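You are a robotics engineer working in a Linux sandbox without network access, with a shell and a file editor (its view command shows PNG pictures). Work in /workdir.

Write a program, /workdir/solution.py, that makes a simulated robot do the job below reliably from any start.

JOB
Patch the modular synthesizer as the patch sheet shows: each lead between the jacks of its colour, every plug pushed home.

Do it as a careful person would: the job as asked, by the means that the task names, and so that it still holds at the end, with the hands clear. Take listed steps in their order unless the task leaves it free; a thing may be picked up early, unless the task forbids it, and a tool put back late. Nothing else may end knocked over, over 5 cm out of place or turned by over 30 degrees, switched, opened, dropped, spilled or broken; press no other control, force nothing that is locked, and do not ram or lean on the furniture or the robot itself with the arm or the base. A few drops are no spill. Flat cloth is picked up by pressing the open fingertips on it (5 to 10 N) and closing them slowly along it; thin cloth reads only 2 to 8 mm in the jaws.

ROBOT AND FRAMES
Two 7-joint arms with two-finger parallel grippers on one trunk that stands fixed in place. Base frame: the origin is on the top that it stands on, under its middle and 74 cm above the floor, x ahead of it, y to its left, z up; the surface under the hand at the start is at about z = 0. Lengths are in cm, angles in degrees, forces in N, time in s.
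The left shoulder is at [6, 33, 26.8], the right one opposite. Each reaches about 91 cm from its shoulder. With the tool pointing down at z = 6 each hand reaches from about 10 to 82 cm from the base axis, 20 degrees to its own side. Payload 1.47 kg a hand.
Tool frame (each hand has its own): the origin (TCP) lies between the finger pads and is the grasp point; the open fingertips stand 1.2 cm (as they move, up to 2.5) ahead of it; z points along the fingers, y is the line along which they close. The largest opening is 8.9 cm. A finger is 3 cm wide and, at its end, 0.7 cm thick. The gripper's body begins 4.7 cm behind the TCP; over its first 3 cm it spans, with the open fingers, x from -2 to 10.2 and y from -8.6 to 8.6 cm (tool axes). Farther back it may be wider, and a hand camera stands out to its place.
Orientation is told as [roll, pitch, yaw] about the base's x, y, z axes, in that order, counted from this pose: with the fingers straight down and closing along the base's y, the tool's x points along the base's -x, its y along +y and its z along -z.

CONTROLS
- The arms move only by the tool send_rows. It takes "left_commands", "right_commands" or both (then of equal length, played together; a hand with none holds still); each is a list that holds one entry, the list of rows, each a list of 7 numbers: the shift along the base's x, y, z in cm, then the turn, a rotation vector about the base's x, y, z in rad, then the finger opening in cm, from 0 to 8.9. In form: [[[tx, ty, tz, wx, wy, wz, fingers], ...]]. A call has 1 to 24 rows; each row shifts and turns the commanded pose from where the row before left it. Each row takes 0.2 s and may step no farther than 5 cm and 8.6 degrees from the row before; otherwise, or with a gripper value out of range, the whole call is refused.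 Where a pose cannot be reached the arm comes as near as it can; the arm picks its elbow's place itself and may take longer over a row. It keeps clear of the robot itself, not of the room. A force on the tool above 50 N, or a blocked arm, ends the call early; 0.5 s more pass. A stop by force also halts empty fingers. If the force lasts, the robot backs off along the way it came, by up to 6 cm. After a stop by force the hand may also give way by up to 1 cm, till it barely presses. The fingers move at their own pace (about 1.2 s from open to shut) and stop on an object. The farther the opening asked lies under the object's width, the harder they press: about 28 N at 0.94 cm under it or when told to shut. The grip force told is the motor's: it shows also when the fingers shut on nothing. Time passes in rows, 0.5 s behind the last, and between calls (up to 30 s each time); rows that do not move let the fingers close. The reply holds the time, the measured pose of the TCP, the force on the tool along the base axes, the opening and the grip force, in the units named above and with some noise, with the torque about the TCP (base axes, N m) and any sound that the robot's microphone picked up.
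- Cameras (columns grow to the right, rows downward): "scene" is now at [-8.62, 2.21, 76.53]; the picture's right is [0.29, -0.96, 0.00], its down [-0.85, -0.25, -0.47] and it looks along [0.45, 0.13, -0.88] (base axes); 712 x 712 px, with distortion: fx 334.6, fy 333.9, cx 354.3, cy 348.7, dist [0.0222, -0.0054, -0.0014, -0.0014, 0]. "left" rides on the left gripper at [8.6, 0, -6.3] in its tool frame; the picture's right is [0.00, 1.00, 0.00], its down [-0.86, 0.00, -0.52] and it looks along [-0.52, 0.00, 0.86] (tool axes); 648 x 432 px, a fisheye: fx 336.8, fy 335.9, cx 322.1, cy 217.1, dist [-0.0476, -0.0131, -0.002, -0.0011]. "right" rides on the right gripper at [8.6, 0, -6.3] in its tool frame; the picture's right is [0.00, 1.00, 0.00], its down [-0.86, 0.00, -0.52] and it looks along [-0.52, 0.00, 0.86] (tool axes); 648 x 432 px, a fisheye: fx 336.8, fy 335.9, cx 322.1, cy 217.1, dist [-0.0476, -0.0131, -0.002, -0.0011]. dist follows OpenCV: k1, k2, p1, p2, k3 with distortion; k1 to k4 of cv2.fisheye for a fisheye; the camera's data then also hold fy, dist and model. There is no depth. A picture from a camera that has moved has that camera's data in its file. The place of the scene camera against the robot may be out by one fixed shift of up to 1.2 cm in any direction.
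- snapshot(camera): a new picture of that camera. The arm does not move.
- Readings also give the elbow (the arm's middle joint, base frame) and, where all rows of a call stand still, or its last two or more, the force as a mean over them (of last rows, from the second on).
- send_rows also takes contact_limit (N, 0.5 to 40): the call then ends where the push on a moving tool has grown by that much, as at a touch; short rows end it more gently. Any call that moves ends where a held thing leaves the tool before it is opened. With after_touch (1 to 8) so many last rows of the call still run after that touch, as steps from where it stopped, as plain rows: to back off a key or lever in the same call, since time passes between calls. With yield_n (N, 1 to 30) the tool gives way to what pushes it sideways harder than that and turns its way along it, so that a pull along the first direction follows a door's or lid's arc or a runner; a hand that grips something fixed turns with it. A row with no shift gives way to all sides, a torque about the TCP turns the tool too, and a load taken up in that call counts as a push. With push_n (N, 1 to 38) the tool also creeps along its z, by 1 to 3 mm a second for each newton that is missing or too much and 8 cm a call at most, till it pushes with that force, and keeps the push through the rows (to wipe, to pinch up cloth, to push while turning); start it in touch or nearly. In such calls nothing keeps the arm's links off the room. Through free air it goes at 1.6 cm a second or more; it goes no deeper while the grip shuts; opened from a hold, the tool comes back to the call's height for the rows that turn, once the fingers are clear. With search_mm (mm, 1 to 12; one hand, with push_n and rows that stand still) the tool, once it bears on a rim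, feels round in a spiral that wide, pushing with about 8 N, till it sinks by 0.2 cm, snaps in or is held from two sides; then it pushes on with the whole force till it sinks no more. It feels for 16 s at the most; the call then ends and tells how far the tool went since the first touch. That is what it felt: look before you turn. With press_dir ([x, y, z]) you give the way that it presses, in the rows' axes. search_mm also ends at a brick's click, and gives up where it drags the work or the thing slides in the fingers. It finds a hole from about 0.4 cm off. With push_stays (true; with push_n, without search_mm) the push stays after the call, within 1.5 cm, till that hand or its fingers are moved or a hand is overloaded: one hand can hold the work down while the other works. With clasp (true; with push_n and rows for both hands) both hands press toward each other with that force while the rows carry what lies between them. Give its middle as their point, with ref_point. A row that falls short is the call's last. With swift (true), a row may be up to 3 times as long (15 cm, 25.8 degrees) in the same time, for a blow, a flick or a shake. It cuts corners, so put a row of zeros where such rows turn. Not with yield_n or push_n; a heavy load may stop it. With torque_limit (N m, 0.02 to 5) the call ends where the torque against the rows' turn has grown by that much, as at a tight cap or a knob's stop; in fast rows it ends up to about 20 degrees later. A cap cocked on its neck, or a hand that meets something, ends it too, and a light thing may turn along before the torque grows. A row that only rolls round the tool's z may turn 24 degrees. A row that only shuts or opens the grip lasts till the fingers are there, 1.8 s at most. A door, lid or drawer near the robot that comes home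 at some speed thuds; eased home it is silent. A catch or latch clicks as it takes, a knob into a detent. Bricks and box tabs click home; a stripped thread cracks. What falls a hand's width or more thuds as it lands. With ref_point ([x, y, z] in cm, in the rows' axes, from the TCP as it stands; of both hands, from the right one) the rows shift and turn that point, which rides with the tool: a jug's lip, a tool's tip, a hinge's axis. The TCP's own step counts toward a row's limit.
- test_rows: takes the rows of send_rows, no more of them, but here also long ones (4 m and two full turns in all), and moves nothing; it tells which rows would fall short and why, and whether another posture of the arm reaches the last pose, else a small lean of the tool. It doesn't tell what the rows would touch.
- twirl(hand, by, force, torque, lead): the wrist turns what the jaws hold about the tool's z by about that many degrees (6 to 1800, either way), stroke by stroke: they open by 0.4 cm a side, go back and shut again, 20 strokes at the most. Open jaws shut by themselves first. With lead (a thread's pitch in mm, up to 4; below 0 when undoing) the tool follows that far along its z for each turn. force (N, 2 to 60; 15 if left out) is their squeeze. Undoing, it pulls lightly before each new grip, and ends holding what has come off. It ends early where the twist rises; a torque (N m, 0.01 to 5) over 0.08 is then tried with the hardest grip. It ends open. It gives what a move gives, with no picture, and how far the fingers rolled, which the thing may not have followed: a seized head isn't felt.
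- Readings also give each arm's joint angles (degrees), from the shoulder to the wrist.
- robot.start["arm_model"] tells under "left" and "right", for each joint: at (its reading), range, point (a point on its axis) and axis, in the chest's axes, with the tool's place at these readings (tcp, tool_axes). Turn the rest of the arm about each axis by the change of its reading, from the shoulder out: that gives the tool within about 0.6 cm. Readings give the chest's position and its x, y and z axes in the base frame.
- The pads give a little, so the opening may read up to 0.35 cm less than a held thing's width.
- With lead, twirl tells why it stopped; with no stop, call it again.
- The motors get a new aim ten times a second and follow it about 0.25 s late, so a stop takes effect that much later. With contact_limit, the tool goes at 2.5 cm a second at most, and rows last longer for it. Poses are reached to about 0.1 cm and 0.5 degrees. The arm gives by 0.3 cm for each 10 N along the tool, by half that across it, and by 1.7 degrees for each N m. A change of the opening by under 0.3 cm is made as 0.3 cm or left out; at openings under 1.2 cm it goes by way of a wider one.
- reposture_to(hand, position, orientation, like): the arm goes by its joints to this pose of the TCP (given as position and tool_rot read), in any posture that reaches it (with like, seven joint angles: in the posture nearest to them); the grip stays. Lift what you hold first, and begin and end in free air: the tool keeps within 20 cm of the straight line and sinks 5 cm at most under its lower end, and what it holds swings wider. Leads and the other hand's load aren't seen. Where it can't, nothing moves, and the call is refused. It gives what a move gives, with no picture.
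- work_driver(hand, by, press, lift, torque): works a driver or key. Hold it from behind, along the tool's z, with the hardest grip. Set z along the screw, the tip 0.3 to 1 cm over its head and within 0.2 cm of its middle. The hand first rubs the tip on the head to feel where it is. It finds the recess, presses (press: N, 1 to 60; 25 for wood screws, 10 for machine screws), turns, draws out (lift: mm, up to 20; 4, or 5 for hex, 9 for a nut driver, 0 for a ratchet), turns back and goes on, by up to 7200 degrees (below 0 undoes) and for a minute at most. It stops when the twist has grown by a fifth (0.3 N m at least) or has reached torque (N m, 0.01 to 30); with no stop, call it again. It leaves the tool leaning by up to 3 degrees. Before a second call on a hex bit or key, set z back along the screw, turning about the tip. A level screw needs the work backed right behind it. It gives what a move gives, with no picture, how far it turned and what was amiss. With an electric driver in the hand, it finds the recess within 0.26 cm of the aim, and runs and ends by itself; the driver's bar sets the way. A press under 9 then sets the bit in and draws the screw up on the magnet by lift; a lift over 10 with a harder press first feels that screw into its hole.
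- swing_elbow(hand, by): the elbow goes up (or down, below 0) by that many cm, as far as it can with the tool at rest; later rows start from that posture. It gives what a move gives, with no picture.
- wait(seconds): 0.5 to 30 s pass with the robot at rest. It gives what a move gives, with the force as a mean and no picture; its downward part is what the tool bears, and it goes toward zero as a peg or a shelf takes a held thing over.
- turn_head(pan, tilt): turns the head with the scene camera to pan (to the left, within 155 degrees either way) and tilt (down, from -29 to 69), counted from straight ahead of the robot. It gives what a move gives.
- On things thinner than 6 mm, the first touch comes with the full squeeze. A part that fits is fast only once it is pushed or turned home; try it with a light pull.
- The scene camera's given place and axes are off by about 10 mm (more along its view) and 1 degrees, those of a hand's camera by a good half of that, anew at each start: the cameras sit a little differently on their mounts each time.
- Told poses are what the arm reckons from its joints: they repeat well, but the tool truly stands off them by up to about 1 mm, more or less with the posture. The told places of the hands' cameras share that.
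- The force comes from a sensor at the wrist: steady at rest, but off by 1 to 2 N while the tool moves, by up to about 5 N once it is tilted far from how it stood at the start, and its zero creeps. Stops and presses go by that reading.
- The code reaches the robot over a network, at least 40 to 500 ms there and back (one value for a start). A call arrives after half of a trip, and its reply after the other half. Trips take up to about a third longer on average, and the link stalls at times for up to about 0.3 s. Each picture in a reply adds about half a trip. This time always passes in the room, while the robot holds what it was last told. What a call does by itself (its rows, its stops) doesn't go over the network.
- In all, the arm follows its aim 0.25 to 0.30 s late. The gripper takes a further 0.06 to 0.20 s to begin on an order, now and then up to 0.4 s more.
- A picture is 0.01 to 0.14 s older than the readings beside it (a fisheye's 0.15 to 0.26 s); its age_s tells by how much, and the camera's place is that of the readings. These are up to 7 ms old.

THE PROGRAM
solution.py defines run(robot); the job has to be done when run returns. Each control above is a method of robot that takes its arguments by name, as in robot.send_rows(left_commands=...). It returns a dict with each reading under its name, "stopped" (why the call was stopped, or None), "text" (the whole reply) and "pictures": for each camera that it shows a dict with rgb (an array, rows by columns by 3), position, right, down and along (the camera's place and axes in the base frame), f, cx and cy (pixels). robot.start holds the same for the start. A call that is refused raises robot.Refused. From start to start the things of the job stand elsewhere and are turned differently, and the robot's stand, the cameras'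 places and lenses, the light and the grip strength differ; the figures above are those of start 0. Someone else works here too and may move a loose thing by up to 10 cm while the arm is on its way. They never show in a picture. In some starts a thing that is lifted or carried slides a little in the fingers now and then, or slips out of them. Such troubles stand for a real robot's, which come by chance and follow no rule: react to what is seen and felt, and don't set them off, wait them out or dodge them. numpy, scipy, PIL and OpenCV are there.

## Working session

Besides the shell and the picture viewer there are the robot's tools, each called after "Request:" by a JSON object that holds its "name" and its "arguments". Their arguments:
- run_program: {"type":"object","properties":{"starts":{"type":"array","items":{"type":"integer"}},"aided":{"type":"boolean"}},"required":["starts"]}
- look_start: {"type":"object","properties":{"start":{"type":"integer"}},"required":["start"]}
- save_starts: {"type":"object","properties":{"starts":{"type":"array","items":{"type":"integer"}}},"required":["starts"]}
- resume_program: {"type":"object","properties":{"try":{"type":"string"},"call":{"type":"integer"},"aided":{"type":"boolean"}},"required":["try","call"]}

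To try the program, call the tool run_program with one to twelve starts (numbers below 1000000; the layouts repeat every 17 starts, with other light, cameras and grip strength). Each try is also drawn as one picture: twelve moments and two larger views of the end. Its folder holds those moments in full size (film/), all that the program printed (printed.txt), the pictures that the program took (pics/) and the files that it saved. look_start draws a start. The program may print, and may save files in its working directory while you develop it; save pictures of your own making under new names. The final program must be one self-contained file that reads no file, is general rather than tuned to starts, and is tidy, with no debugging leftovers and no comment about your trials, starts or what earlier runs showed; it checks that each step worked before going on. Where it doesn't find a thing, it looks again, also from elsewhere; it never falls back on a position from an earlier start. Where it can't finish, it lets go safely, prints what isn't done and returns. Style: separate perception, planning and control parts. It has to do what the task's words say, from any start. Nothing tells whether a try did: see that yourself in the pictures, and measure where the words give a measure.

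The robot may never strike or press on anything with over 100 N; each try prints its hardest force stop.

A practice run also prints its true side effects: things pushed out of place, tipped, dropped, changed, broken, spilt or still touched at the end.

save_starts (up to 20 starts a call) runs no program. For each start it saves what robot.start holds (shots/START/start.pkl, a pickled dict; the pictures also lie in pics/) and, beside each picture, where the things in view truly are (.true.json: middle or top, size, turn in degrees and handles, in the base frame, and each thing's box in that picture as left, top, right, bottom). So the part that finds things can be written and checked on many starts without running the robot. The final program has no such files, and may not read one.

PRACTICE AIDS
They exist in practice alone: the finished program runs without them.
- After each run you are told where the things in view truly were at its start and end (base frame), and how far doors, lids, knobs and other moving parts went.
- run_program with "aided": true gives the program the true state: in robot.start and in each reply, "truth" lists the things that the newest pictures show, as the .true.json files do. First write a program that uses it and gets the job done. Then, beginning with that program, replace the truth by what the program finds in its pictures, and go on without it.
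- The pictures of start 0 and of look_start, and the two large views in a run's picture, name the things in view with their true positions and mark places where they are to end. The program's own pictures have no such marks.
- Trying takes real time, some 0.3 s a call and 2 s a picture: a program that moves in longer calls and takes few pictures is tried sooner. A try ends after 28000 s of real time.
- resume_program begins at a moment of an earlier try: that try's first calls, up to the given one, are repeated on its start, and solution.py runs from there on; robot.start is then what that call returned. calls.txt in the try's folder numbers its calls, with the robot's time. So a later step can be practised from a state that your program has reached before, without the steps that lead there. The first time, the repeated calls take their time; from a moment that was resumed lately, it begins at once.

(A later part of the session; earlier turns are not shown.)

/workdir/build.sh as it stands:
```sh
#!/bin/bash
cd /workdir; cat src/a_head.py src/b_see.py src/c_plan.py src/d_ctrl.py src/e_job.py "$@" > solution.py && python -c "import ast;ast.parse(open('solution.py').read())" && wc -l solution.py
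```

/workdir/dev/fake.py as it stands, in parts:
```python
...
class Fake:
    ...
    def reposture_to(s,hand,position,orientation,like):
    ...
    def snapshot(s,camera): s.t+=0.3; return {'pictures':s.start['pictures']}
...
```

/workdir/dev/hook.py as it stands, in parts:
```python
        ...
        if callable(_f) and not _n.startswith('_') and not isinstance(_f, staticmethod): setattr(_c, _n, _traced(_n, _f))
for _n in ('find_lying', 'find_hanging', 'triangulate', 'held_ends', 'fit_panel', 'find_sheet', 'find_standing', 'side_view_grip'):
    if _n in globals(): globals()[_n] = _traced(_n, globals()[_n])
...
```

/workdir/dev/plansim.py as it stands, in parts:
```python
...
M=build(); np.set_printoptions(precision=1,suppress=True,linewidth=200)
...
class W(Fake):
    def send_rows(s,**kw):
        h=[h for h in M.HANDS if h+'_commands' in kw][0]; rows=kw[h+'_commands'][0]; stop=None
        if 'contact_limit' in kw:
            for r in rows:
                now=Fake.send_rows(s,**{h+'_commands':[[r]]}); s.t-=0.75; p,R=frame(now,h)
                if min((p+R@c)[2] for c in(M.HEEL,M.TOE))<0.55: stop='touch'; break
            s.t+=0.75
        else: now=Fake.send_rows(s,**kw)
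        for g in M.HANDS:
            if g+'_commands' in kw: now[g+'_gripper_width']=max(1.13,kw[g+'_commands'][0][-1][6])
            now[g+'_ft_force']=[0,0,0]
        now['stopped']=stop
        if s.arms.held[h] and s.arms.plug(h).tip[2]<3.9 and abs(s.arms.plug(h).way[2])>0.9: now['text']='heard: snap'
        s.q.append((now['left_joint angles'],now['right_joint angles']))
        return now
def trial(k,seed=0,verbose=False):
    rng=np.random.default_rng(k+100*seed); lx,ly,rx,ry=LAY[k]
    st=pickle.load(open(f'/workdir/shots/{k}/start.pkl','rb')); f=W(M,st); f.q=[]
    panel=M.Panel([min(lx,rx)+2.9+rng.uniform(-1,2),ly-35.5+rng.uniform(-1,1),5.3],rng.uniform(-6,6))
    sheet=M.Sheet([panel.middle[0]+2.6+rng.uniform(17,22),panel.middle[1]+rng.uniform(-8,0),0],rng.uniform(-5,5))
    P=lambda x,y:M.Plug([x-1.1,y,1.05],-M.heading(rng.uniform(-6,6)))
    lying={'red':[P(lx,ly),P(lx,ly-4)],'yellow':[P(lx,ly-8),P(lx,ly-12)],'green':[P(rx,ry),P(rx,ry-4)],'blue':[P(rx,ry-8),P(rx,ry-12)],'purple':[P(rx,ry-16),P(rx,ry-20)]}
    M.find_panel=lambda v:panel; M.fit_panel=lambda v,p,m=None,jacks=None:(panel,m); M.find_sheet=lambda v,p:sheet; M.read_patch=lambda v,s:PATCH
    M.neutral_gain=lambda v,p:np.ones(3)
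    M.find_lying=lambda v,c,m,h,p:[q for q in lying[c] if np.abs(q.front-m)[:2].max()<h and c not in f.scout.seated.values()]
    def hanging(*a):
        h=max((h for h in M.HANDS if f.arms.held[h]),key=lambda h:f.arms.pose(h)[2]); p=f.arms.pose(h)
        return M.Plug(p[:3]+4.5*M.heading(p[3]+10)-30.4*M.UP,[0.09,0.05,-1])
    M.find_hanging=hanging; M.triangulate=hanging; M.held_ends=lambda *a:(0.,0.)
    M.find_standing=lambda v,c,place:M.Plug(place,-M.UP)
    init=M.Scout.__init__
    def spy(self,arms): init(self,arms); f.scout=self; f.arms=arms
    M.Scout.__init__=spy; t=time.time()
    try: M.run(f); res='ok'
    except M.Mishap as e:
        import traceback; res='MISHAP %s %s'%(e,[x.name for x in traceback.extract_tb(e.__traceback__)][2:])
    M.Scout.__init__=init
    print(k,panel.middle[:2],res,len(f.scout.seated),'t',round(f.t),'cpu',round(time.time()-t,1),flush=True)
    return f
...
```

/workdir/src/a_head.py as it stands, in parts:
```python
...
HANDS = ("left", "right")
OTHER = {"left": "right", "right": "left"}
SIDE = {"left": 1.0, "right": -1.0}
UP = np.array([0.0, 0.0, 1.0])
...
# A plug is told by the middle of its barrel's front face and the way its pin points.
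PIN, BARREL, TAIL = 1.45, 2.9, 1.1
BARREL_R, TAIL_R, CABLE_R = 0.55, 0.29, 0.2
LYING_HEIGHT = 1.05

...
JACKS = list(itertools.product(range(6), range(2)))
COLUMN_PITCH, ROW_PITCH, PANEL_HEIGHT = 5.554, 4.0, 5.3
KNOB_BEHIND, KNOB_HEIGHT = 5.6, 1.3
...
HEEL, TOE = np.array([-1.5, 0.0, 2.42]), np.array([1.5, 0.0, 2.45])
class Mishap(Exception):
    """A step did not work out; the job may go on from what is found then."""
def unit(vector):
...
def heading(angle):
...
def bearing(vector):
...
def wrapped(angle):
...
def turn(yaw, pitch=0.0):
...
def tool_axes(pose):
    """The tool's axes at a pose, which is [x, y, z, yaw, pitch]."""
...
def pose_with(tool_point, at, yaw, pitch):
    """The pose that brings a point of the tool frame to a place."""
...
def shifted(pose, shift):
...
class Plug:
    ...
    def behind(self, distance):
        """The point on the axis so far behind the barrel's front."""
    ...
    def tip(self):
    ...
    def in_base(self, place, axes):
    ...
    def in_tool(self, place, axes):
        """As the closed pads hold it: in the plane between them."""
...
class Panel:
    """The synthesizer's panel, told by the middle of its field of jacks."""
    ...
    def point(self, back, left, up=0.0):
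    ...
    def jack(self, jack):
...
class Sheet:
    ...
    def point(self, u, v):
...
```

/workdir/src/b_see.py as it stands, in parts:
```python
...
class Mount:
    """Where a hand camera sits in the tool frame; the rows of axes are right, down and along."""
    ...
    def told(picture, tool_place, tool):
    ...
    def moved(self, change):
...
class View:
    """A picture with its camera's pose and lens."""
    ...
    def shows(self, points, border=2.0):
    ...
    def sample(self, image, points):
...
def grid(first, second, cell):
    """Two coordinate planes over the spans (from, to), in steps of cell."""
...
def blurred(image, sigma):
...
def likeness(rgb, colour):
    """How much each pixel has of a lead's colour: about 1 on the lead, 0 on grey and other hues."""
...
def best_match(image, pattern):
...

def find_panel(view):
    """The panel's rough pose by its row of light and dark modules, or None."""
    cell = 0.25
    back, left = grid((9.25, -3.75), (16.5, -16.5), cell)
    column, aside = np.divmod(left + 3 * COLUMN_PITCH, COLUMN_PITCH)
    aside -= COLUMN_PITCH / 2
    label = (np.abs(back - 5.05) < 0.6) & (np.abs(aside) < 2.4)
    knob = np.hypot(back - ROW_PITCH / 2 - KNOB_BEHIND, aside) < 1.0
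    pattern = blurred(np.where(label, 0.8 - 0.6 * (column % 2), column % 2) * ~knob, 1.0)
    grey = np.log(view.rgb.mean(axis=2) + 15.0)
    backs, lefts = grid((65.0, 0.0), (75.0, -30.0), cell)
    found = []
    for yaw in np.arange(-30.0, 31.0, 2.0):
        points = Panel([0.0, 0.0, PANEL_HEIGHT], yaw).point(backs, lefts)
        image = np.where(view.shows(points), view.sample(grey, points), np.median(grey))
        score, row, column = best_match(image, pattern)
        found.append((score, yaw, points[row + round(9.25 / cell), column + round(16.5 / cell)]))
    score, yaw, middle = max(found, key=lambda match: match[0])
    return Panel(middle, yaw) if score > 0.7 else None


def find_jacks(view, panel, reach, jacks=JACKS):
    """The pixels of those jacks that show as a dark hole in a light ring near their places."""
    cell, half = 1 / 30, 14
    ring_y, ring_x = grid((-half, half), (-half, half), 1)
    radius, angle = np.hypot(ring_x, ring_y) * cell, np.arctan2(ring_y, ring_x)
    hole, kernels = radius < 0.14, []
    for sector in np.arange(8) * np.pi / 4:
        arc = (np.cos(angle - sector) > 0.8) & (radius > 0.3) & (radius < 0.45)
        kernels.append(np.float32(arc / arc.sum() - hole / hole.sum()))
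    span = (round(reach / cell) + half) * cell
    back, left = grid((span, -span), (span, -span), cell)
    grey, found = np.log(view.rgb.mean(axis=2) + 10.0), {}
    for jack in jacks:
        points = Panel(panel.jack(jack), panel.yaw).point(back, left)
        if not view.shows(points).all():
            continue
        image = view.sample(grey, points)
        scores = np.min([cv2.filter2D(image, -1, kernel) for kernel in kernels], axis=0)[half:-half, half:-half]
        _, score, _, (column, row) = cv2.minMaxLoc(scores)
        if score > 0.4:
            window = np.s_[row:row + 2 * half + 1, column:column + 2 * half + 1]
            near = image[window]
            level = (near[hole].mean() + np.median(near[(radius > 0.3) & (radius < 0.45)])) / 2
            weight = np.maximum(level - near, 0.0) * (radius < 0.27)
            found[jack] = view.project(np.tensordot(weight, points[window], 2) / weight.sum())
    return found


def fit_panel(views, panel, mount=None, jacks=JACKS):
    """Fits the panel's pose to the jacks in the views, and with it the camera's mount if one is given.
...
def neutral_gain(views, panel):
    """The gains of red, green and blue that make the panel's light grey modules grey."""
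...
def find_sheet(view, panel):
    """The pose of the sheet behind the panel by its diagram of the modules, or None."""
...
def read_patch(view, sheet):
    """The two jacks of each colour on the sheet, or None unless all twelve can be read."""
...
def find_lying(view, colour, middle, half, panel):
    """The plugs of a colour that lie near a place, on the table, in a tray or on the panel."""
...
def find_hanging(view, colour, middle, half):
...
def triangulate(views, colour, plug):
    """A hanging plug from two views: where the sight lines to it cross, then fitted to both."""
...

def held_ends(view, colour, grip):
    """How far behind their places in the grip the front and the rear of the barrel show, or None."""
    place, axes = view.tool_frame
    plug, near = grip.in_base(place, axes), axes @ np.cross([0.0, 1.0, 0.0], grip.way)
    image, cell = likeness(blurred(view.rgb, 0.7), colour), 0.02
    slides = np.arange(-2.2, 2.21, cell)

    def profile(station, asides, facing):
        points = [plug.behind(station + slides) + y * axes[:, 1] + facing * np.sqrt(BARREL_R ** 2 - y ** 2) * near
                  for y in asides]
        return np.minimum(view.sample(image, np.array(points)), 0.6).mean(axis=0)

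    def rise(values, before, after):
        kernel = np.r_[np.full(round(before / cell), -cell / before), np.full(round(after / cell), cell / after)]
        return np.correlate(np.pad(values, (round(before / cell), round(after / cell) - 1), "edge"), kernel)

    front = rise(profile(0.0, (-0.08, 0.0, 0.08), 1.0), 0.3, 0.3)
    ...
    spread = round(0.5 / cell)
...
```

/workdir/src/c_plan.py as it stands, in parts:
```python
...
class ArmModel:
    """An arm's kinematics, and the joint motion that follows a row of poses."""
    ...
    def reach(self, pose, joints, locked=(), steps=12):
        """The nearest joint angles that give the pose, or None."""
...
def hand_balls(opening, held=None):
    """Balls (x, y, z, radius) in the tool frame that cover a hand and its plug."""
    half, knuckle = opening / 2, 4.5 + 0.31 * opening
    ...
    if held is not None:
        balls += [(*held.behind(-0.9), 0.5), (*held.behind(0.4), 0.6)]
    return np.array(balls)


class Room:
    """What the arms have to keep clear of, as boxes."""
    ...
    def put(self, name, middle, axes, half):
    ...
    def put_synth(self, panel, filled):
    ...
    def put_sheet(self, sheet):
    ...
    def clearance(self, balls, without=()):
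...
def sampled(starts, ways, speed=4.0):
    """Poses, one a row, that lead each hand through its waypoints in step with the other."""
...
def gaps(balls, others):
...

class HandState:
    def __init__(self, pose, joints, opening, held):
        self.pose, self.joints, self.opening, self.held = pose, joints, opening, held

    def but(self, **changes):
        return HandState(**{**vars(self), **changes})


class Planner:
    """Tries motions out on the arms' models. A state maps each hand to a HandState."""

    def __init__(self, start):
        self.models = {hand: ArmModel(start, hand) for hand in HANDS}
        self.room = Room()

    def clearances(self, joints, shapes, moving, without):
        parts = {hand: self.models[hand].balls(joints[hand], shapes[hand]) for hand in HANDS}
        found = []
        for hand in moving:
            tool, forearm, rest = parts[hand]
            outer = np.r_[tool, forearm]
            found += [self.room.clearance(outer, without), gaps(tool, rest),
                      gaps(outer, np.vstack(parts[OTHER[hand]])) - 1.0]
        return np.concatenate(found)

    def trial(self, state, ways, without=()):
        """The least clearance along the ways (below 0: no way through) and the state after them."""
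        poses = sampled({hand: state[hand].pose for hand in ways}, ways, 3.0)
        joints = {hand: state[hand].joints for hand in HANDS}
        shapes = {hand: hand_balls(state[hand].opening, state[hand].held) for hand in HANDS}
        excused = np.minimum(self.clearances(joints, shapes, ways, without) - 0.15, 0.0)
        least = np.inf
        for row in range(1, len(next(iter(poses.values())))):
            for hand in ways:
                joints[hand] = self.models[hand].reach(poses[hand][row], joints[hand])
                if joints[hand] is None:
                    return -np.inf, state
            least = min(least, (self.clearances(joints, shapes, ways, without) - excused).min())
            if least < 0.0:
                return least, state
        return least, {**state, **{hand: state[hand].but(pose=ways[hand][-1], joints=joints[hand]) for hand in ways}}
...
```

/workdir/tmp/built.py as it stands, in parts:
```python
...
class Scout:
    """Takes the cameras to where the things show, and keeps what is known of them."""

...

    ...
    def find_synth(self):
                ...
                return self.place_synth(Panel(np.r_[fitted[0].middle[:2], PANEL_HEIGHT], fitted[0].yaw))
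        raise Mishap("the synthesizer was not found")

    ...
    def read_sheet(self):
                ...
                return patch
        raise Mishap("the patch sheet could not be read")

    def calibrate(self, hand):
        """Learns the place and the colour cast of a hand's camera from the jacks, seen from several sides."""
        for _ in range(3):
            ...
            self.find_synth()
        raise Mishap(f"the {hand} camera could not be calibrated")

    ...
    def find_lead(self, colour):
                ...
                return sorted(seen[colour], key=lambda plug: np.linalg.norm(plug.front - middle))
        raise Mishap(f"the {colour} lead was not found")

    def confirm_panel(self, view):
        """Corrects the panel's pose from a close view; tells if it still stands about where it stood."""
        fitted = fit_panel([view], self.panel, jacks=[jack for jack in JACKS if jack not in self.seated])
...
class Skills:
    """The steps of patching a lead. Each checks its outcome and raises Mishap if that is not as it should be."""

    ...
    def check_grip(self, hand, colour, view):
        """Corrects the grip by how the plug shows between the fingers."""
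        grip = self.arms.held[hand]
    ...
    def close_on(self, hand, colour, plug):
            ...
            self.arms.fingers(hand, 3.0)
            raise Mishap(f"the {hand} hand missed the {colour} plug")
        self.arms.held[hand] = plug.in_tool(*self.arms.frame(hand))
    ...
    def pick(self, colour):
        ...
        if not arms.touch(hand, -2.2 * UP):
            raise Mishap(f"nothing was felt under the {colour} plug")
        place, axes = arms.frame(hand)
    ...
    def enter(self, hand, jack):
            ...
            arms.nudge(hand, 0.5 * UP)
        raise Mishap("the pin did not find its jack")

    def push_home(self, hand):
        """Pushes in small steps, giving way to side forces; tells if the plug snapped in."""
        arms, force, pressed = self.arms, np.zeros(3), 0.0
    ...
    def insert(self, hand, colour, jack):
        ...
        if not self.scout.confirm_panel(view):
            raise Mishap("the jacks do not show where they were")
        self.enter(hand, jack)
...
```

View /workdir/tmp/a.png

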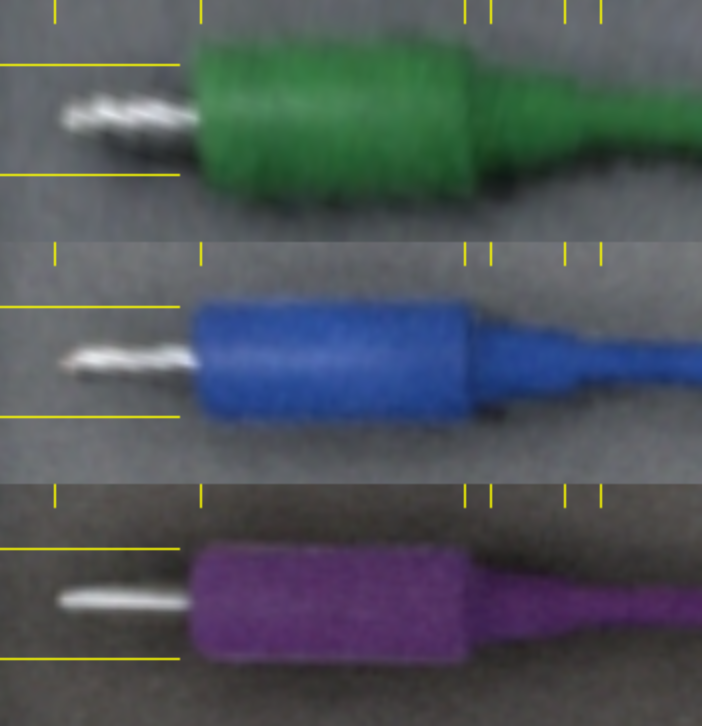

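```bash
cd /workdir && python - <<'E'
s=open('src/a_head.py').read()
s=s.replace('PIN, BARREL, TAIL = 1.45, 2.9, 1.1','PIN, BARREL, TAIL = 1.4, 2.7, 1.0')
s=s.replace('BARREL_R, TAIL_R, CABLE_R = 0.55, 0.29, 0.2\n','BARREL_R = 0.55\n')
open('src/a_head.py','w').write(s)

s=open('src/b_see.py').read()
a=s.index('def find_panel(view):'); b=s.index('def find_jacks(')
s=s[:a]+'''def panel_pattern(cell):
    """How light the panel is, with its row of light and dark modules: (back, left, lightness)."""
    back, left = grid((9.2, -3.6), (16.4, -16.4), cell)
    column, aside = np.divmod(left + 3 * COLUMN_PITCH, COLUMN_PITCH)
    aside -= COLUMN_PITCH / 2
    label = (np.abs(back - 5.05) < 0.6) & (np.abs(aside) < 2.4)
    knob = np.hypot(back - ROW_PITCH / 2 - KNOB_BEHIND, aside) < 1.0
    return back, left, blurred(np.where(label, 0.8 - 0.6 * (column % 2), column % 2) * ~knob, 0.25 / cell)


def lightness(view):
    return blurred(np.log(view.rgb.mean(axis=2) + 15.0), 1.0)


def find_panel(view):
    """The panel's rough pose, or None."""
    cell = 0.4
    back, left, pattern = panel_pattern(cell)
    grey, found = lightness(view), []
    backs, lefts = grid((64.0, 0.0), (76.0, -30.0), cell)
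    for yaw in np.arange(-30.0, 31.0, 2.0):
        points = Panel([0.0, 0.0, PANEL_HEIGHT], yaw).point(backs, lefts)
        score, row, column = best_match(np.where(view.shows(points), view.sample(grey, points), grey.mean()), pattern)
        found.append((score, yaw, points[row + round(back[0, 0] / cell), column + round(left[0, 0] / cell)]))
    score, yaw, middle = max(found, key=lambda match: match[0])
    return Panel(middle, yaw) if score > 0.65 else None


def modules_agree(view, panel):
    """Whether the modules show as this pose tells, rather than a row or a column of jacks off."""
    back, left, pattern = panel_pattern(0.4)
    grey, scores = lightness(view), []
    for rows, columns in itertools.product((0, -1, 1), repeat=2):
        points = panel.point(back + rows * ROW_PITCH, left + columns * COLUMN_PITCH)
        shown = view.shows(points)
        scores.append(np.corrcoef(view.sample(grey, points)[shown], pattern[shown])[0, 1] if shown.sum() > 200 else 0.0)
    return scores[0] > max(0.3, *scores[1:])


'''+s[b:]
a=s.index('def held_ends('); 
s=s[:a]+'''def barrel_ends(view, colour, plug):
    """How far behind their places on the plug's axis the front and the rear of its barrel show, or None."""
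    side = unit(np.cross(plug.way, view.place - plug.front))
    near = np.cross(side, plug.way)
    image, cell = likeness(blurred(view.rgb, 0.7), colour), 0.02
    slides = np.arange(-2.2, 2.21, cell)

    def rise(station, asides, facing):
        points = [plug.behind(station + slides) + aside * side + facing * np.sqrt(BARREL_R ** 2 - aside ** 2) * near
                  for aside in asides]
        profile = np.minimum(view.sample(image, np.array(points)), 0.6).mean(axis=0)
        return np.correlate(np.pad(profile, (15, 14), "edge"), np.repeat([-1.0, 1.0], 15) / 15)

    front, rear = rise(0.0, (-0.08, 0.0, 0.08), 1.0), -rise(BARREL, (-0.42, 0.42), -1.0)
    spread = round(0.5 / cell)
    best = np.argmax(front + 0.5 * cv2.dilate(np.float32(rear), np.ones((2 * spread + 1, 1))).ravel())
    if front[best] < 0.25:
        return None
    return slides[best], slides[np.argmax(rear - (np.abs(np.arange(len(rear)) - best) > spread))]


def stands_in(view, colour, place):
    """How much of a barrel of this colour shows upright over a jack, from 0 to 1."""
    plug = Plug(place, -UP)
    side = unit(np.cross(UP, view.place - place))
    points = np.array([plug.behind(np.linspace(0.3, BARREL, 12)) + aside * side for aside in (-0.3, 0.0, 0.3)])
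    return np.mean(view.sample(likeness(blurred(view.rgb, 0.7), colour), points) > 0.4)


'''
open('src/b_see.py','w').write(s)

s=open('src/c_plan.py').read()
s=s.replace("balls += [(*held.behind(-0.9), 0.5), (*held.behind(0.4), 0.6)]","balls += [(*held.behind(-0.9), 0.5), (*held.behind(0.4), 0.6), (*held.behind(BARREL + TAIL), 0.3)]")
s=s.replace('in the tool frame that cover a hand and its plug."""','in the tool frame that cover a hand and its plug, whose tail is the last."""')
a=s.index('class HandState:')
s=s[:a]+'''class HandState:
    def __init__(self, pose, joints, opening, held):
        self.pose, self.joints, self.opening, self.held = pose, joints, opening, held
        self.shape = hand_balls(max(opening, 2 * BARREL_R), held)


def changed(state, hand, **changes):
    now = {name: getattr(state[hand], name) for name in ("pose", "joints", "opening", "held")}
    return {**state, hand: HandState(**{**now, **changes})}


class Planner:
    """Tries motions out on the arms' models. A state maps each hand to a HandState."""

    SPAN = 23.0  # how far apart the tails of a lead's plugs may be with slack in its cable

    def __init__(self, start):
        self.models = {hand: ArmModel(start, hand) for hand in HANDS}
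        self.room = Room()
        self.anchor = None  # the tail of the plug that is home, while the lead's other plug is not

    def clearances(self, state, joints, moving, without=()):
        parts = {hand: self.models[hand].balls(joints[hand], state[hand].shape) for hand in HANDS}
        found = []
        for hand in moving:
            tool, forearm, rest = parts[hand]
            outer = np.r_[tool, forearm]
            found += [self.room.clearance(outer, without), gaps(tool, rest),
                      gaps(outer, np.vstack(parts[OTHER[hand]])) - 1.0]
        tails = [parts[hand][0][-1, :3] for hand in HANDS if state[hand].held] + [self.anchor]
        if len(tails) > 1 and tails[1] is not None:
            found.append([self.SPAN - np.linalg.norm(tails[0] - tails[1])])
        return np.concatenate(found)

    def fits(self, hand_state, pose, without=()):
        """Whether the hand itself has room at a pose."""
        balls = np.c_[hand_state.shape[:, :3] @ tool_axes(pose).T + pose[:3], hand_state.shape[:, 3]]
        return self.room.clearance(balls, without).min() >= 0.0

    def trial(self, state, ways, margin=0.0, without=()):
        """The state after the ways, or None if they are not free. What is tight at first may stay as tight."""
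        poses = sampled({hand: state[hand].pose for hand in ways}, ways, 3.0)
        joints = {hand: state[hand].joints for hand in HANDS}
        needed = np.minimum(self.clearances(state, joints, ways, without) - 0.3, margin)
        for row in range(1, len(next(iter(poses.values())))):
            for hand in ways:
                joints[hand] = self.models[hand].reach(poses[hand][row], joints[hand])
                if joints[hand] is None:
                    return None
            if np.any(self.clearances(state, joints, ways, without) < needed):
                return None
        for hand in ways:
            state = changed(state, hand, pose=ways[hand][-1], joints=joints[hand])
        return state

    def upright(self, hand, pose):
        """Joint angles for a pose with the elbow right over the line from shoulder to wrist."""
        model = self.models[hand]
        out = bearing(pose[:3] - 24.0 * tool_axes(pose)[:, 2] - model.points[0])
        guess = [-SIDE[hand] * out, 0.0, 0.0, 100.0, 0.0, 70.0, -SIDE[hand] * wrapped(out - pose[3] - 180.0)]
        return model.reach(pose, np.clip(guess, *model.limits.T), locked=[2], steps=40)

    def swing(self, state, hand, pose):
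        """The state with the arm upright at a pose, if it can turn its joints straight there."""
        goal = self.upright(hand, pose)
        if goal is None:
            return None
        joints = {each: state[each].joints for each in HANDS}
        for joints[hand] in np.linspace(joints[hand], goal, 20)[1:]:
            if self.clearances(state, joints, [hand]).min() < 3.0:
                return None
        return changed(state, hand, pose=pose, joints=goal)

    def wound(self, state, hand, goal):
        """The goal, with its yaw counted the way round that the wrist can turn."""
        base, now = self.models[hand].points[0], state[hand]
        swing = wrapped(bearing(goal[:3] - base) - bearing(now.pose[:3] - base))
        options = wrapped(goal[3] - now.pose[3]) + np.array([0.0, -360.0, 360.0])
        wrist = now.joints[6] + SIDE[hand] * (options - swing)
        return np.r_[goal[:3], now.pose[3] + options[np.abs(wrist).argmin()], goal[4]]

    def routes(self, state, goals):
        """Ways to the goals, the simplest first."""
        starts = {hand: state[hand].pose for hand in goals}

        def over(hand, rise):
            height = max(starts[hand][2], goals[hand][2]) + rise
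            return [np.r_[pose[:2], height, pose[3:]] for pose in (starts[hand], goals[hand])] + [goals[hand]]

        yield {hand: [goals[hand]] for hand in goals}
        for rise in (0.0, 6.0, 14.0):
            yield {hand: over(hand, rise) for hand in goals}
        for ahead, aside in ((8.0, 0.0), (0.0, 8.0), (0.0, 22.0)):
            yield {hand: [shifted((starts[hand] + goals[hand]) / 2, [ahead, SIDE[hand] * aside, 4.0]), goals[hand]]
                   for hand in goals}
        if len(goals) == 2:
            for rise, first in itertools.product((0.0, 12.0), HANDS):
                second = OTHER[first]
                yield {first: over(first, rise) + [goals[first]] * 3, second: [starts[second]] * 3 + over(second, rise)}

    def route(self, state, goals, then=lambda after: True):
        """A free way to the goals after which `then` holds, and the state after it; or None."""
        if not all(self.fits(state[hand], goal) for hand, goal in goals.items()):
            return None
        goals = {hand: self.wound(state, hand, goal) for hand, goal in goals.items()}
        for margin in (1.5, 0.2):
            for ways in self.routes(state, goals):
                after = self.trial(state, ways, margin)
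                if after:
                    return (ways, after) if then(after) else None
        return None

    def approach(self, state, hand, pose, then=lambda after: True):
        """As route, for an empty hand that may first swing to a pose higher up: (that pose or None, ways)."""
        found = self.route(state, {hand: pose}, then)
        if found:
            return None, found[0]
        high = backed(np.r_[pose[:2], max(pose[2] + 6.0, 24.0), pose[3], pose[4] / 2], 8.0)
        swung = self.swing(state, hand, high)
        found = swung and self.route(swung, {hand: pose}, then)
        return (high, found[0]) if found else None


# ---- Grips and poses --------------------------------------------------------

STAGE_HEIGHT, PICK_HEIGHT, HANG_HEIGHT, HANG_DROP = 7.0, 5.0, 46.5, 30.8
PICK_OPENING, TAKE_OPENING, RELEASE_OPENING = 2.5, 3.2, 2.2
LEANS = (15.0, 30.0, 0.0, 45.0, -15.0, 60.0, -30.0, 80.0, -50.0, 100.0, 125.0, 150.0)


def slanted(slant):
    cos, sin, _ = heading(slant)
    return np.array([sin, 0.0, cos])


def standoff(grip):
    """How far the barrel's front stands ahead of the fingers."""
    return min((grip.front - corner) @ grip.way for corner in (HEEL, TOE))


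def is_usable(grip):
    """Whether a plug that is held so can be plugged in."""
    return (15.0 < grip.slant < 42.0 and -0.2 < standoff(grip) < 1.7
            and (grip.front - HEEL) @ slanted(grip.slant + 90.0) > 0.2)


def upright_grip():
    """The grip on a plug that hangs or stands, with its cable clear of the gripper's body."""
    way, start = slanted(32.0), np.array([-0.2, 0.0, TOE[2]])
    return Plug(start + way * ((TOE - start) @ way + 0.6), way)


def lying_grip(slant):
    """The grip on a lying plug when the lower corner of the fingertips is just off the ground."""
    corner, up = (HEEL, slanted(slant + 90.0)) if slant > 0 else (TOE, slanted(slant - 90.0))
    return Plug(corner + np.interp(abs(slant), (30.0, 90.0), (2.1, 2.8)) * slanted(slant) + 0.43 * up, slanted(slant))


def grasp_pose(plug, grip, yaw):
    """The pose at a yaw in which a plug lies in the fingers as the grip tells."""
    lean = np.degrees(np.arctan2(-plug.way @ heading(yaw), -plug.way[2]))
    return pose_with(grip.front, plug.front, yaw, lean - grip.slant)


def pick_pose(plug, grip):
    return grasp_pose(plug, grip, bearing(-plug.way * np.sign(grip.slant)))


def over_jack(grip, place, height, lean):
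    """The pose with the held plug upright, its tip so high over a place, and the hand leaning that way."""
    return pose_with(grip.tip, place + height * UP, 180.0 + lean, -grip.slant)


def backed(pose, distance):
    return shifted(pose, -distance * tool_axes(pose)[:, 2])


def viewing(mount, target, yaw, pitch, distance):
    """The pose in which a hand camera sees the target a little above its picture's middle."""
    return pose_with(mount.place + distance * unit(mount.axes[2] - 0.15 * mount.axes[1]), target, yaw, pitch)


def waiting(hand, panel):
    """Where an empty hand is out of the other's way, and ready to take a hanging plug."""
    return np.array([34.0, panel.middle[1] + (12.0 if hand == "left" else -55.0), 32.0, 180.0 + 45.0 * SIDE[hand], -15.0])


def toward_hanging(pose):
    """Two poses from which a plug shows that is to be taken at this one, one right before it, and itself."""
    back, aside = -heading(pose[3]), heading(pose[3] + 90.0)
    return [shifted(pose, 7.0 * back + 5.0 * aside + 6.0 * UP), shifted(pose, 5.0 * back - 5.0 * aside + 5.0 * UP),
            shifted(pose, 4.5 * back), pose]


def search_offsets(yaw):
    """Places round a jack to try the pin at, reaching farthest where the grip is known least."""
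    cells = [(0.2 * (along + 0.5 * (across % 2)), 0.17 * across) for along in range(-3, 4) for across in range(-1, 2)]
    cells.sort(key=lambda cell: np.hypot(cell[0], 2.2 * cell[1]))
    return [along * heading(yaw) + across * heading(yaw + 90.0) for along, across in cells[:13]]


# ---- Plans for the steps of the job -----------------------------------------

def lead_order(patch):
    """The colours so ordered that no plug stands behind a jack, where the hand is, when that is filled."""
    def blocked(order):
        turn_of = {jack: place for place, colour in enumerate(order) for jack in patch[colour]}
        return sum(turn_of[column, 0] < turn_of.get((column, 1), -1) for column, row in turn_of if row == 0)

    return min(itertools.permutations(sorted(patch)), key=blocked)


def pick_plans(planner, state, plugs, panel):
    """Ways to pick up one of the plugs, those with a usable grip first: (hand, plug, grip, approach)."""
    for slant, plug in itertools.product((30.0, 36.0, 60.0, 90.0, -90.0), plugs):
        grip = lying_grip(slant)
        for hand in sorted(HANDS, key=lambda hand: SIDE[hand] * (panel.middle[1] - plug.front[1])):
            ready, pose = changed(state, hand, opening=PICK_OPENING), pick_pose(plug, grip)
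            approach = planner.fits(ready[hand], pose) and planner.approach(
                ready, hand, shifted(pose, PICK_HEIGHT * UP),
                lambda after: planner.trial(after, {hand: [shifted(after[hand].pose, -PICK_HEIGHT * UP)]}))
            if approach:
                yield hand, plug, grip, approach
                break


def hang_plans(planner, state, holder, panel):
    """Ways to lift a lead clear and hold it up beside the synthesizer: (ways, state after them)."""
    now = state[holder].pose
    for (ahead, aside), yaw in itertools.product(((33.0, 33.0), (38.0, 30.0), (29.0, 36.0)), (160.0, 185.0, 210.0)):
        goal = planner.wound(state, holder, np.array([ahead, panel.middle[1] - aside, HANG_HEIGHT, yaw, 0.0]))
        for lifted_at, turned in itertools.product((30.0, 37.0), (0.5, 0.8, 0.2)):
            lifted = np.r_[max(now[0], lifted_at), now[1], HANG_HEIGHT, now[3] + turned * (goal[3] - now[3]), 0.0]
            after = planner.trial(state, {holder: [lifted, goal]}, 1.0)
            if after:
                yield {holder: [lifted, goal]}, after
                break


def free_plug(pose, grip):
    """The plug that should hang from a hand at this pose."""
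    return Plug(pose[:3] + 4.0 * np.sign(grip.slant) * heading(pose[3]) - HANG_DROP * UP, -UP)


def take_plan(planner, state, taker, plug):
    """The yaw at which to take a hanging plug and the approach to the first look at it, or None."""
    state = changed(state, taker, opening=TAKE_OPENING)
    planner.room.put("cable", plug.behind(12.0), np.eye(3), [1.0, 1.0, 14.0])
    try:
        for lean in (55.0, 40.0, 70.0, 25.0, 85.0):
            poses = np.array(toward_hanging(grasp_pose(plug, upright_grip(), 180.0 + SIDE[taker] * lean)))
            approach = planner.approach(state, taker, poses[0], lambda after: planner.trial(
                after, {taker: list(poses[1:] - poses[0] + after[taker].pose)}, 1.0, ["cable"]))
            if approach:
                return poses[0, 3], approach
        return None
    finally:
        del planner.room.boxes["cable"]


def insertion_plan(planner, state, hand, place):
    """Ways that bring the held plug over a jack, and the lead's other plug along if that is held too; or None."""
    grip, partner = state[hand].held, OTHER[hand]
    depth = STAGE_HEIGHT + PIN - max(0.0, 0.5 - standoff(grip))

    def goes_home(after):
        home = shifted(after[hand].pose, -depth * UP)
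        return planner.trial(changed(after, hand, held=None, opening=RELEASE_OPENING), {hand: [home, backed(home, 5.0)]})

    for lean in LEANS:
        goals = [{hand: over_jack(grip, place, STAGE_HEIGHT, SIDE[hand] * lean)}]
        if not planner.fits(changed(state, hand, held=None, opening=RELEASE_OPENING)[hand],
                            shifted(goals[0][hand], -depth * UP)):
            continue
        if state[partner].held:
            goals = [{**goals[0], partner: over_jack(state[partner].held, place + 17.0 * heading(SIDE[partner] * way),
                                                     10.0, SIDE[partner] * outward)}
                     for way, outward in ((90.0, 30.0), (90.0, 50.0), (110.0, 65.0), (70.0, 15.0))]
        for each in goals:
            found = planner.route(state, each, goes_home)
            if found:
                return found[0]
    return None


def unplug_plan(planner, state, hand, jack, place):
    """The pose in which to grip a plug that is home, and the approach to it; or None."""
    state = changed(state, hand, opening=RELEASE_OPENING)
    for lean in LEANS:
        pose = grasp_pose(Plug(place, -UP), upright_grip(), 180.0 + SIDE[hand] * lean)
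        approach = planner.fits(state[hand], pose, [jack]) and planner.approach(
            state, hand, backed(pose, 7.0),
            lambda after: planner.trial(after, {hand: [backed(after[hand].pose, -7.0)]}, without=[jack]))
        if approach:
            return pose, approach
    return None


'''
open('src/c_plan.py','w').write(s)
E
cat > src/d_ctrl.py <<'E'
# =============================================================================
# Control
# =============================================================================

class Arms:
    """Moves the two arms, keeps their readings and takes pictures."""

    def __init__(self, robot, planner):
        self.robot, self.planner = robot, planner
        self.readings = robot.start
        self.opening = {hand: min(8.9, robot.start[hand + "_gripper_width"]) for hand in HANDS}
        self.held = {hand: None for hand in HANDS}
        self.yaw = {hand: 0.0 for hand in HANDS}
        self.mounts = {hand: Mount.told(robot.start["pictures"][hand], *self.frame(hand)) for hand in HANDS}
        self.gains = {camera: np.ones(3) for camera in (*HANDS, "scene")}
        self.sounds = []

    def reading(self, hand, name):
        return np.array(self.readings[f"{hand}_{name}"], float)

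    def frame(self, hand):
        angles = Rotation.from_euler("xyz", self.reading(hand, "tool_rot"), degrees=True)
        return self.reading(hand, "position"), angles.as_matrix() * [-1.0, 1.0, -1.0]

    def pose(self, hand):
        _, pitch, yaw = self.reading(hand, "tool_rot")
        return np.r_[self.reading(hand, "position"), self.yaw[hand] + wrapped(yaw - self.yaw[hand]), pitch]

    def state(self):
        return {hand: HandState(self.pose(hand), self.reading(hand, "joint angles"), self.opening[hand], self.held[hand])
                for hand in HANDS}

    def plug(self, hand):
        """The held plug in the base frame."""
        return self.held[hand].in_base(*self.frame(hand))

    def heard(self, sound, since):
        return any(sound in line for line in self.sounds[since:])

    def note(self, reply):
        """Keeps a call's readings and tells why it was stopped, if it was."""
        self.readings = reply
        self.sounds += [line for line in reply["text"].splitlines() if line.startswith("heard")]
        for hand in HANDS:
            if self.held[hand] and self.reading(hand, "gripper_width") < 0.2:
                self.held[hand] = None
                raise Mishap(f"the plug slipped out of the {hand} hand")
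        return reply["stopped"]

    def wait(self, seconds):
        self.note(self.robot.wait(seconds=seconds))

    def row(self, hand, shift=(0.0, 0.0, 0.0), spin=(0.0, 0.0, 0.0)):
        return [*shift, *spin, self.opening[hand]]

    def send(self, rows, **options):
        commands = {hand + "_commands": [np.asarray(some, float).tolist()] for hand, some in rows.items()}
        return self.note(self.robot.send_rows(**commands, **options))

    def nudge(self, hand, shift):
        rows = int(np.linalg.norm(shift) / 1.5) + 1
        stopped = self.send({hand: [self.row(hand, shift / rows)] * rows + [self.row(hand)]})
        if stopped:
            raise Mishap(stopped)

    def touch(self, hand, shift, step, force):
        """Moves slowly till the hand meets something; tells if it did."""
        rows = int(np.ceil(np.linalg.norm(shift) / step))
        return self.send({hand: [self.row(hand, shift / rows)] * rows}, contact_limit=force) is not None

    def fingers(self, hand, opening):
        self.opening[hand], self.held[hand] = opening, None
        self.send({hand: [self.row(hand)]})
        return self.reading(hand, "gripper_width")

    def follow(self, ways, speed=4.0, still=1):
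        """Leads the hands through waypoints and lets them come to rest."""
        starts = {hand: self.pose(hand) for hand in ways}
        poses, rows = sampled(starts, ways, speed), {}
        for hand, some in poses.items():
            axes = [self.frame(hand)[1]] + [tool_axes(pose) for pose in some[1:]]
            spins = [Rotation.from_matrix(b @ a.T).as_rotvec() for a, b in zip(axes, axes[1:])]
            spins[0] *= min(1.0, 0.149 / (np.linalg.norm(spins[0]) + 1e-9))
            rows[hand] = [self.row(hand, (b - a)[:3], spin) for a, b, spin in zip(some, some[1:], spins)]
            rows[hand] += [self.row(hand)] * still
        for first in range(0, len(next(iter(rows.values()))), 24):
            stopped = self.send({hand: some[first:first + 24] for hand, some in rows.items()})
            self.yaw.update({hand: some[:first + 25][-1][3] for hand, some in poses.items()})
            if stopped:
                raise Mishap(stopped)
        for hand, some in poses.items():
            off = self.pose(hand) - some[-1]
            if np.linalg.norm(off[:3]) > 1.5 or np.abs(off[3:]).max() > 5.0:
                raise Mishap(f"the {hand} hand did not get where it should")

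    def lead(self, hand, poses, speed=4.0, still=1):
        """Leads one hand through poses that are known to be free and near in yaw."""
        yaw = self.pose(hand)[3]
        self.follow({hand: [np.r_[pose[:3], yaw + wrapped(pose[3] - yaw), pose[4]] for pose in poses]}, speed, still)

    def go(self, **goals):
        """Takes the hands to poses by a free way; tells if there was one."""
        found = self.planner.route(self.state(), goals)
        if found:
            self.follow(found[0])
        return found is not None

    def swing(self, hand, pose):
        """Takes an empty hand to a pose by its joints, so that the arm ends upright; tells if it could."""
        after = self.planner.swing(self.state(), hand, pose)
        if after is None:
            return False
        try:
            stopped = self.note(self.robot.reposture_to(
                hand=hand, position=pose[:3].tolist(), orientation=[0.0, float(pose[4]), float(wrapped(pose[3]))],
                like=after[hand].joints.tolist()))
        except self.robot.Refused:
            return False
        self.yaw[hand] = pose[3]
        if stopped:
            raise Mishap(stopped)
        return True

    def bring(self, hand, pose):
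        """Takes an empty hand to a pose in free air, upright if it can; tells if it got there."""
        return self.swing(hand, pose) or self.go(**{hand: pose})

    def approach(self, hand, opening, plan):
        high, ways = plan
        if high is not None and not self.swing(hand, high):
            raise Mishap(f"the {hand} arm could not change its posture")
        self.opening[hand] = opening
        self.follow(ways)

    def look(self, camera):
        picture = self.robot.snapshot(camera=camera)["pictures"][camera]
        if camera == "scene":
            return View(picture, self.gains[camera])
        return View(picture, self.gains[camera], self.mounts[camera], self.frame(camera))


E
cat > src/e_job.py <<'E'
class Scout:
    """Takes the cameras to where the things show, and keeps what is known of them."""

    REST = {"left": (22.0, 72.0, 40.0, -45.0, 0.0), "right": (30.0, -28.0, 40.0, -90.0, 0.0)}
    OVERVIEWS = [("right", (30.0, -2.0, 38.0, 0.0, 15.0)), ("right", (32.0, 14.0, 40.0, 0.0, 15.0)),
                 ("left", (32.0, 40.0, 40.0, -90.0, 0.0)), ("right", (34.0, 5.0, 42.0, -90.0, 0.0))]
    # Yaw, pitch and distance of the views of the jacks that a camera is calibrated by.
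    CALIBRATION = {"right": [(0.0, 20.0, 23.0), (-90.0, 5.0, 20.0), (-180.0, -28.0, 19.0), (-215.0, 0.0, 20.0)],
                   "left": [(-40.0, 30.0, 23.0), (-100.0, -15.0, 20.0), (-180.0, -28.0, 19.0), (-150.0, -5.0, 22.0)]}
    # Where to look for a lead: the hand, the place behind and left of the panel's middle, and the yaw.
    SEARCHES = [("right", -1.0, -30.0, 0.0), ("left", -1.0, 30.0, 0.0), ("right", 2.0, -8.0, 0.0),
                ("left", 2.0, 10.0, -60.0), ("right", 12.0, -28.0, 0.0), ("right", -8.0, -14.0, -160.0),
                ("right", 3.0, -50.0, -60.0), ("left", 12.0, 25.0, -40.0), ("right", 15.0, -5.0, -90.0)]

    def __init__(self, arms):
        self.arms, self.room = arms, arms.planner.room
        self.panel, self.seated = None, {}
        self.last_seen, self.searched = {}, []

    def rest(self, hand):
        pose = np.array(self.REST[hand])
        if self.arms.held[hand] is None and np.linalg.norm(self.arms.pose(hand)[:3] - pose[:3]) > 3.0:
            self.arms.bring(hand, pose)

    def view_from(self, hand, pose):
        """What an empty hand's camera shows from a pose, or None if it cannot get there."""
        if self.arms.held[hand]:
            return None
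        if not self.arms.bring(hand, np.array(pose)):
            self.rest(OTHER[hand])
            if not self.arms.bring(hand, np.array(pose)):
                return None
        self.arms.wait(0.5)
        return self.arms.look(hand)

    def place_synth(self, panel):
        self.panel = panel
        self.room.put_synth(panel, self.seated)

    def fitted_to(self, views, panel, mount=None):
        fitted = fit_panel(views, panel, mount, [jack for jack in JACKS if jack not in self.seated])
        return fitted if fitted and modules_agree(views[0], fitted[0]) else None

    def find_synth(self):
        for hand, pose in self.OVERVIEWS:
            self.rest(OTHER[hand])
            view = self.view_from(hand, pose)
            rough = view and find_panel(view)
            fitted = rough and self.fitted_to([view], rough)
            if fitted:
                return self.place_synth(Panel(np.r_[fitted[0].middle[:2], PANEL_HEIGHT], fitted[0].yaw))
        raise Mishap("the synthesizer was not found")

    def confirm_panel(self, view):
        """Corrects the panel's pose from a close view; tells if it still stands about where it stood."""
        fitted = self.fitted_to([view], self.panel)
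        if fitted:
            self.place_synth(fitted[0])
        return fitted is not None

    def sheet_views(self):
        for left, yaw in ((-14.0, 0.0), (-24.0, 10.0), (-6.0, -15.0)):
            yield self.view_from("right", np.r_[28.0, self.panel.middle[1] + left, 36.0, yaw, -30.0])
        self.rest("right")
        yield self.arms.look("scene")

    def read_sheet(self):
        for view in filter(None, self.sheet_views()):
            sheet = find_sheet(view, self.panel)
            patch = sheet and read_patch(view, sheet)
            if patch:
                self.room.put_sheet(sheet)
                return patch
        raise Mishap("the patch sheet could not be read")

    def calibrate(self, hand):
        """Learns the place and the colour cast of a hand's camera from the jacks, seen from several sides."""
        arms = self.arms
        for _ in range(3):
            target = self.panel.point(0.5, 8.0 * SIDE[hand])
            views = [arms.look(hand) for angles in self.CALIBRATION[hand]
                     if arms.go(**{hand: viewing(arms.mounts[hand], target, *angles)})]
            fitted = len(views) >= 3 and self.fitted_to(views, self.panel, arms.mounts[hand])
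            if fitted:
                self.place_synth(fitted[0])
                arms.mounts[hand], arms.gains[hand] = fitted[1], arms.gains[hand] * neutral_gain(views, fitted[0])
                return
            self.find_synth()
            self.rest(OTHER[hand])
        raise Mishap(f"the {hand} camera could not be calibrated")

    def survey(self):
        """Finds the synthesizer, gets the cameras ready and gives the patch that the sheet shows."""
        self.room.put("near", [45.0, 20.0, 0.0], np.eye(3), [27.0, 90.0, 14.0])
        self.room.put("far", [75.0, 20.0, 0.0], np.eye(3), [32.0, 90.0, 28.0])
        self.find_synth()
        patch = self.read_sheet()
        del self.room.boxes["near"], self.room.boxes["far"]
        self.calibrate("right")
        self.arms.bring("right", self.search_pose(self.SEARCHES[0]))
        self.calibrate("left")
        return patch

    def search_pose(self, search):
        hand, back, left, yaw = search
        return viewing(self.arms.mounts[hand], self.panel.point(back, left, -4.0), yaw, 35.0, 29.0)

    def find_lead(self, colour):
        """The lying plugs of a lead from a fresh look, the one farther from the edge of its group first."""
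        def distance(search):
            if colour not in self.last_seen:
                return self.searched.count(search)
            return np.linalg.norm((self.panel.point(*search[1:3]) - self.last_seen[colour]) * [0.3, 1.0, 0.0])

        for search in sorted(self.SEARCHES, key=distance):
            view = self.view_from(search[0], self.search_pose(search))
            if view is None:
                continue
            self.searched.append(search)
            seen = {each: find_lying(view, each, self.panel.point(*search[1:3]), 22.0, self.panel)
                    for each in COLOURS if each not in self.seated.values()}
            self.last_seen.update({each: plugs[0].front for each, plugs in seen.items() if plugs})
            if seen[colour]:
                middle = self.panel.point(0.0, 31.0 * np.sign(self.last_seen[colour][1] - self.panel.middle[1]))
                return sorted(seen[colour], key=lambda plug: abs(plug.front[1] - middle[1]))
        raise Mishap(f"the {colour} lead was not found")

    def missing(self):
        """The jacks in which the plug that was pushed home does not show any more."""
        doubtful = set(self.seated)
        for hand, left, yaw, pitch in (("right", -3.0, 0.0, 0.0), ("right", -3.0, -180.0, 0.0),
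                                       ("left", 5.0, -110.0, 10.0), ("right", -6.0, -70.0, 10.0)):
            self.rest(OTHER[hand])
            view = self.view_from(hand, viewing(self.arms.mounts[hand], self.panel.point(0.0, left), yaw, pitch, 36.0))
            if view:
                doubtful = {jack for jack in doubtful if stands_in(view, self.seated[jack], self.panel.jack(jack)) < 0.6}
            if not doubtful:
                break
        return doubtful


class Skills:
    """The steps of patching a lead. Each checks its outcome and raises Mishap if that is not as it should be."""

    def __init__(self, arms, scout):
        self.arms, self.scout, self.planner = arms, scout, arms.planner

    def check_grip(self, hand, colour, view):
        """Corrects the grip by how the plug shows between the fingers."""
        grip = self.arms.held[hand]
        ends = barrel_ends(view, colour, grip.in_base(*view.tool_frame))
        if ends is not None:
            self.arms.held[hand] = Plug(grip.behind(ends[0]), grip.way)

    def close_on(self, hand, colour, plug):
        width = self.arms.fingers(hand, 0.0)
        if not 0.25 < width < 1.6:
            self.arms.fingers(hand, TAKE_OPENING)
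            raise Mishap(f"the {hand} hand missed the {colour} plug")
        self.arms.held[hand] = plug.in_tool(*self.arms.frame(hand)) if width > 0.9 else lying_grip(90.0)

    # ---- Picking a lead up

    def pick(self, colour, skip):
        arms, panel = self.arms, self.scout.panel
        plugs = self.scout.find_lead(colour)
        plans = list(itertools.islice(pick_plans(self.planner, arms.state(), plugs, panel), skip + 1))
        if not plans:
            raise Mishap(f"the {colour} lead lies out of reach")
        hand, aimed, grip, approach = plans[-1]
        arms.approach(hand, PICK_OPENING, approach)
        seen = find_lying(arms.look(hand), colour, aimed.front, 6.0, panel)
        plug = min(seen, key=lambda other: np.linalg.norm(other.front - aimed.front), default=None)
        if plug is None or np.linalg.norm(plug.front - aimed.front) > 1.8 or plug.way @ aimed.way < 0.96:
            raise Mishap(f"the {colour} plug is not where it was")
        arms.lead(hand, [shifted(pick_pose(plug, grip), 1.0 * UP)], 1.5, 0)
        if not arms.touch(hand, -2.2 * UP, 0.2, 3.0):
            raise Mishap(f"nothing was felt under the {colour} plug")
        place, axes = arms.frame(hand)
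        ground = min((place + axes @ corner)[2] for corner in (HEEL, TOE))
        arms.nudge(hand, 0.12 * UP)
        self.close_on(hand, colour, Plug(np.r_[plug.front[:2], min(ground + BARREL_R, plug.front[2] + 0.1)], plug.way))
        arms.lead(hand, [shifted(arms.pose(hand), 6.0 * UP)], 2.0)
        self.check_grip(hand, colour, arms.look(hand))

    def unplug(self, hand, colour, jack):
        arms, scout = self.arms, self.scout
        plan = unplug_plan(self.planner, arms.state(), hand, jack, scout.panel.jack(jack))
        if plan is None:
            raise Mishap(f"the {hand} hand cannot get at the {colour} plug")
        arms.approach(hand, RELEASE_OPENING, plan[1])
        scout.confirm_panel(arms.look(hand))
        plug = Plug(scout.panel.jack(jack), -UP)
        arms.lead(hand, [grasp_pose(plug, upright_grip(), plan[0][3])], 1.5)
        del scout.seated[jack]
        scout.place_synth(scout.panel)
        self.close_on(hand, colour, plug)
        arms.lead(hand, [shifted(arms.pose(hand), 6.0 * UP)], 0.6)

    # ---- Taking its other end

    def hang(self, holder, skip):
        """Holds the lead up so that the other hand can get at its free plug."""
        arms, taker, panel = self.arms, OTHER[holder], self.scout.panel
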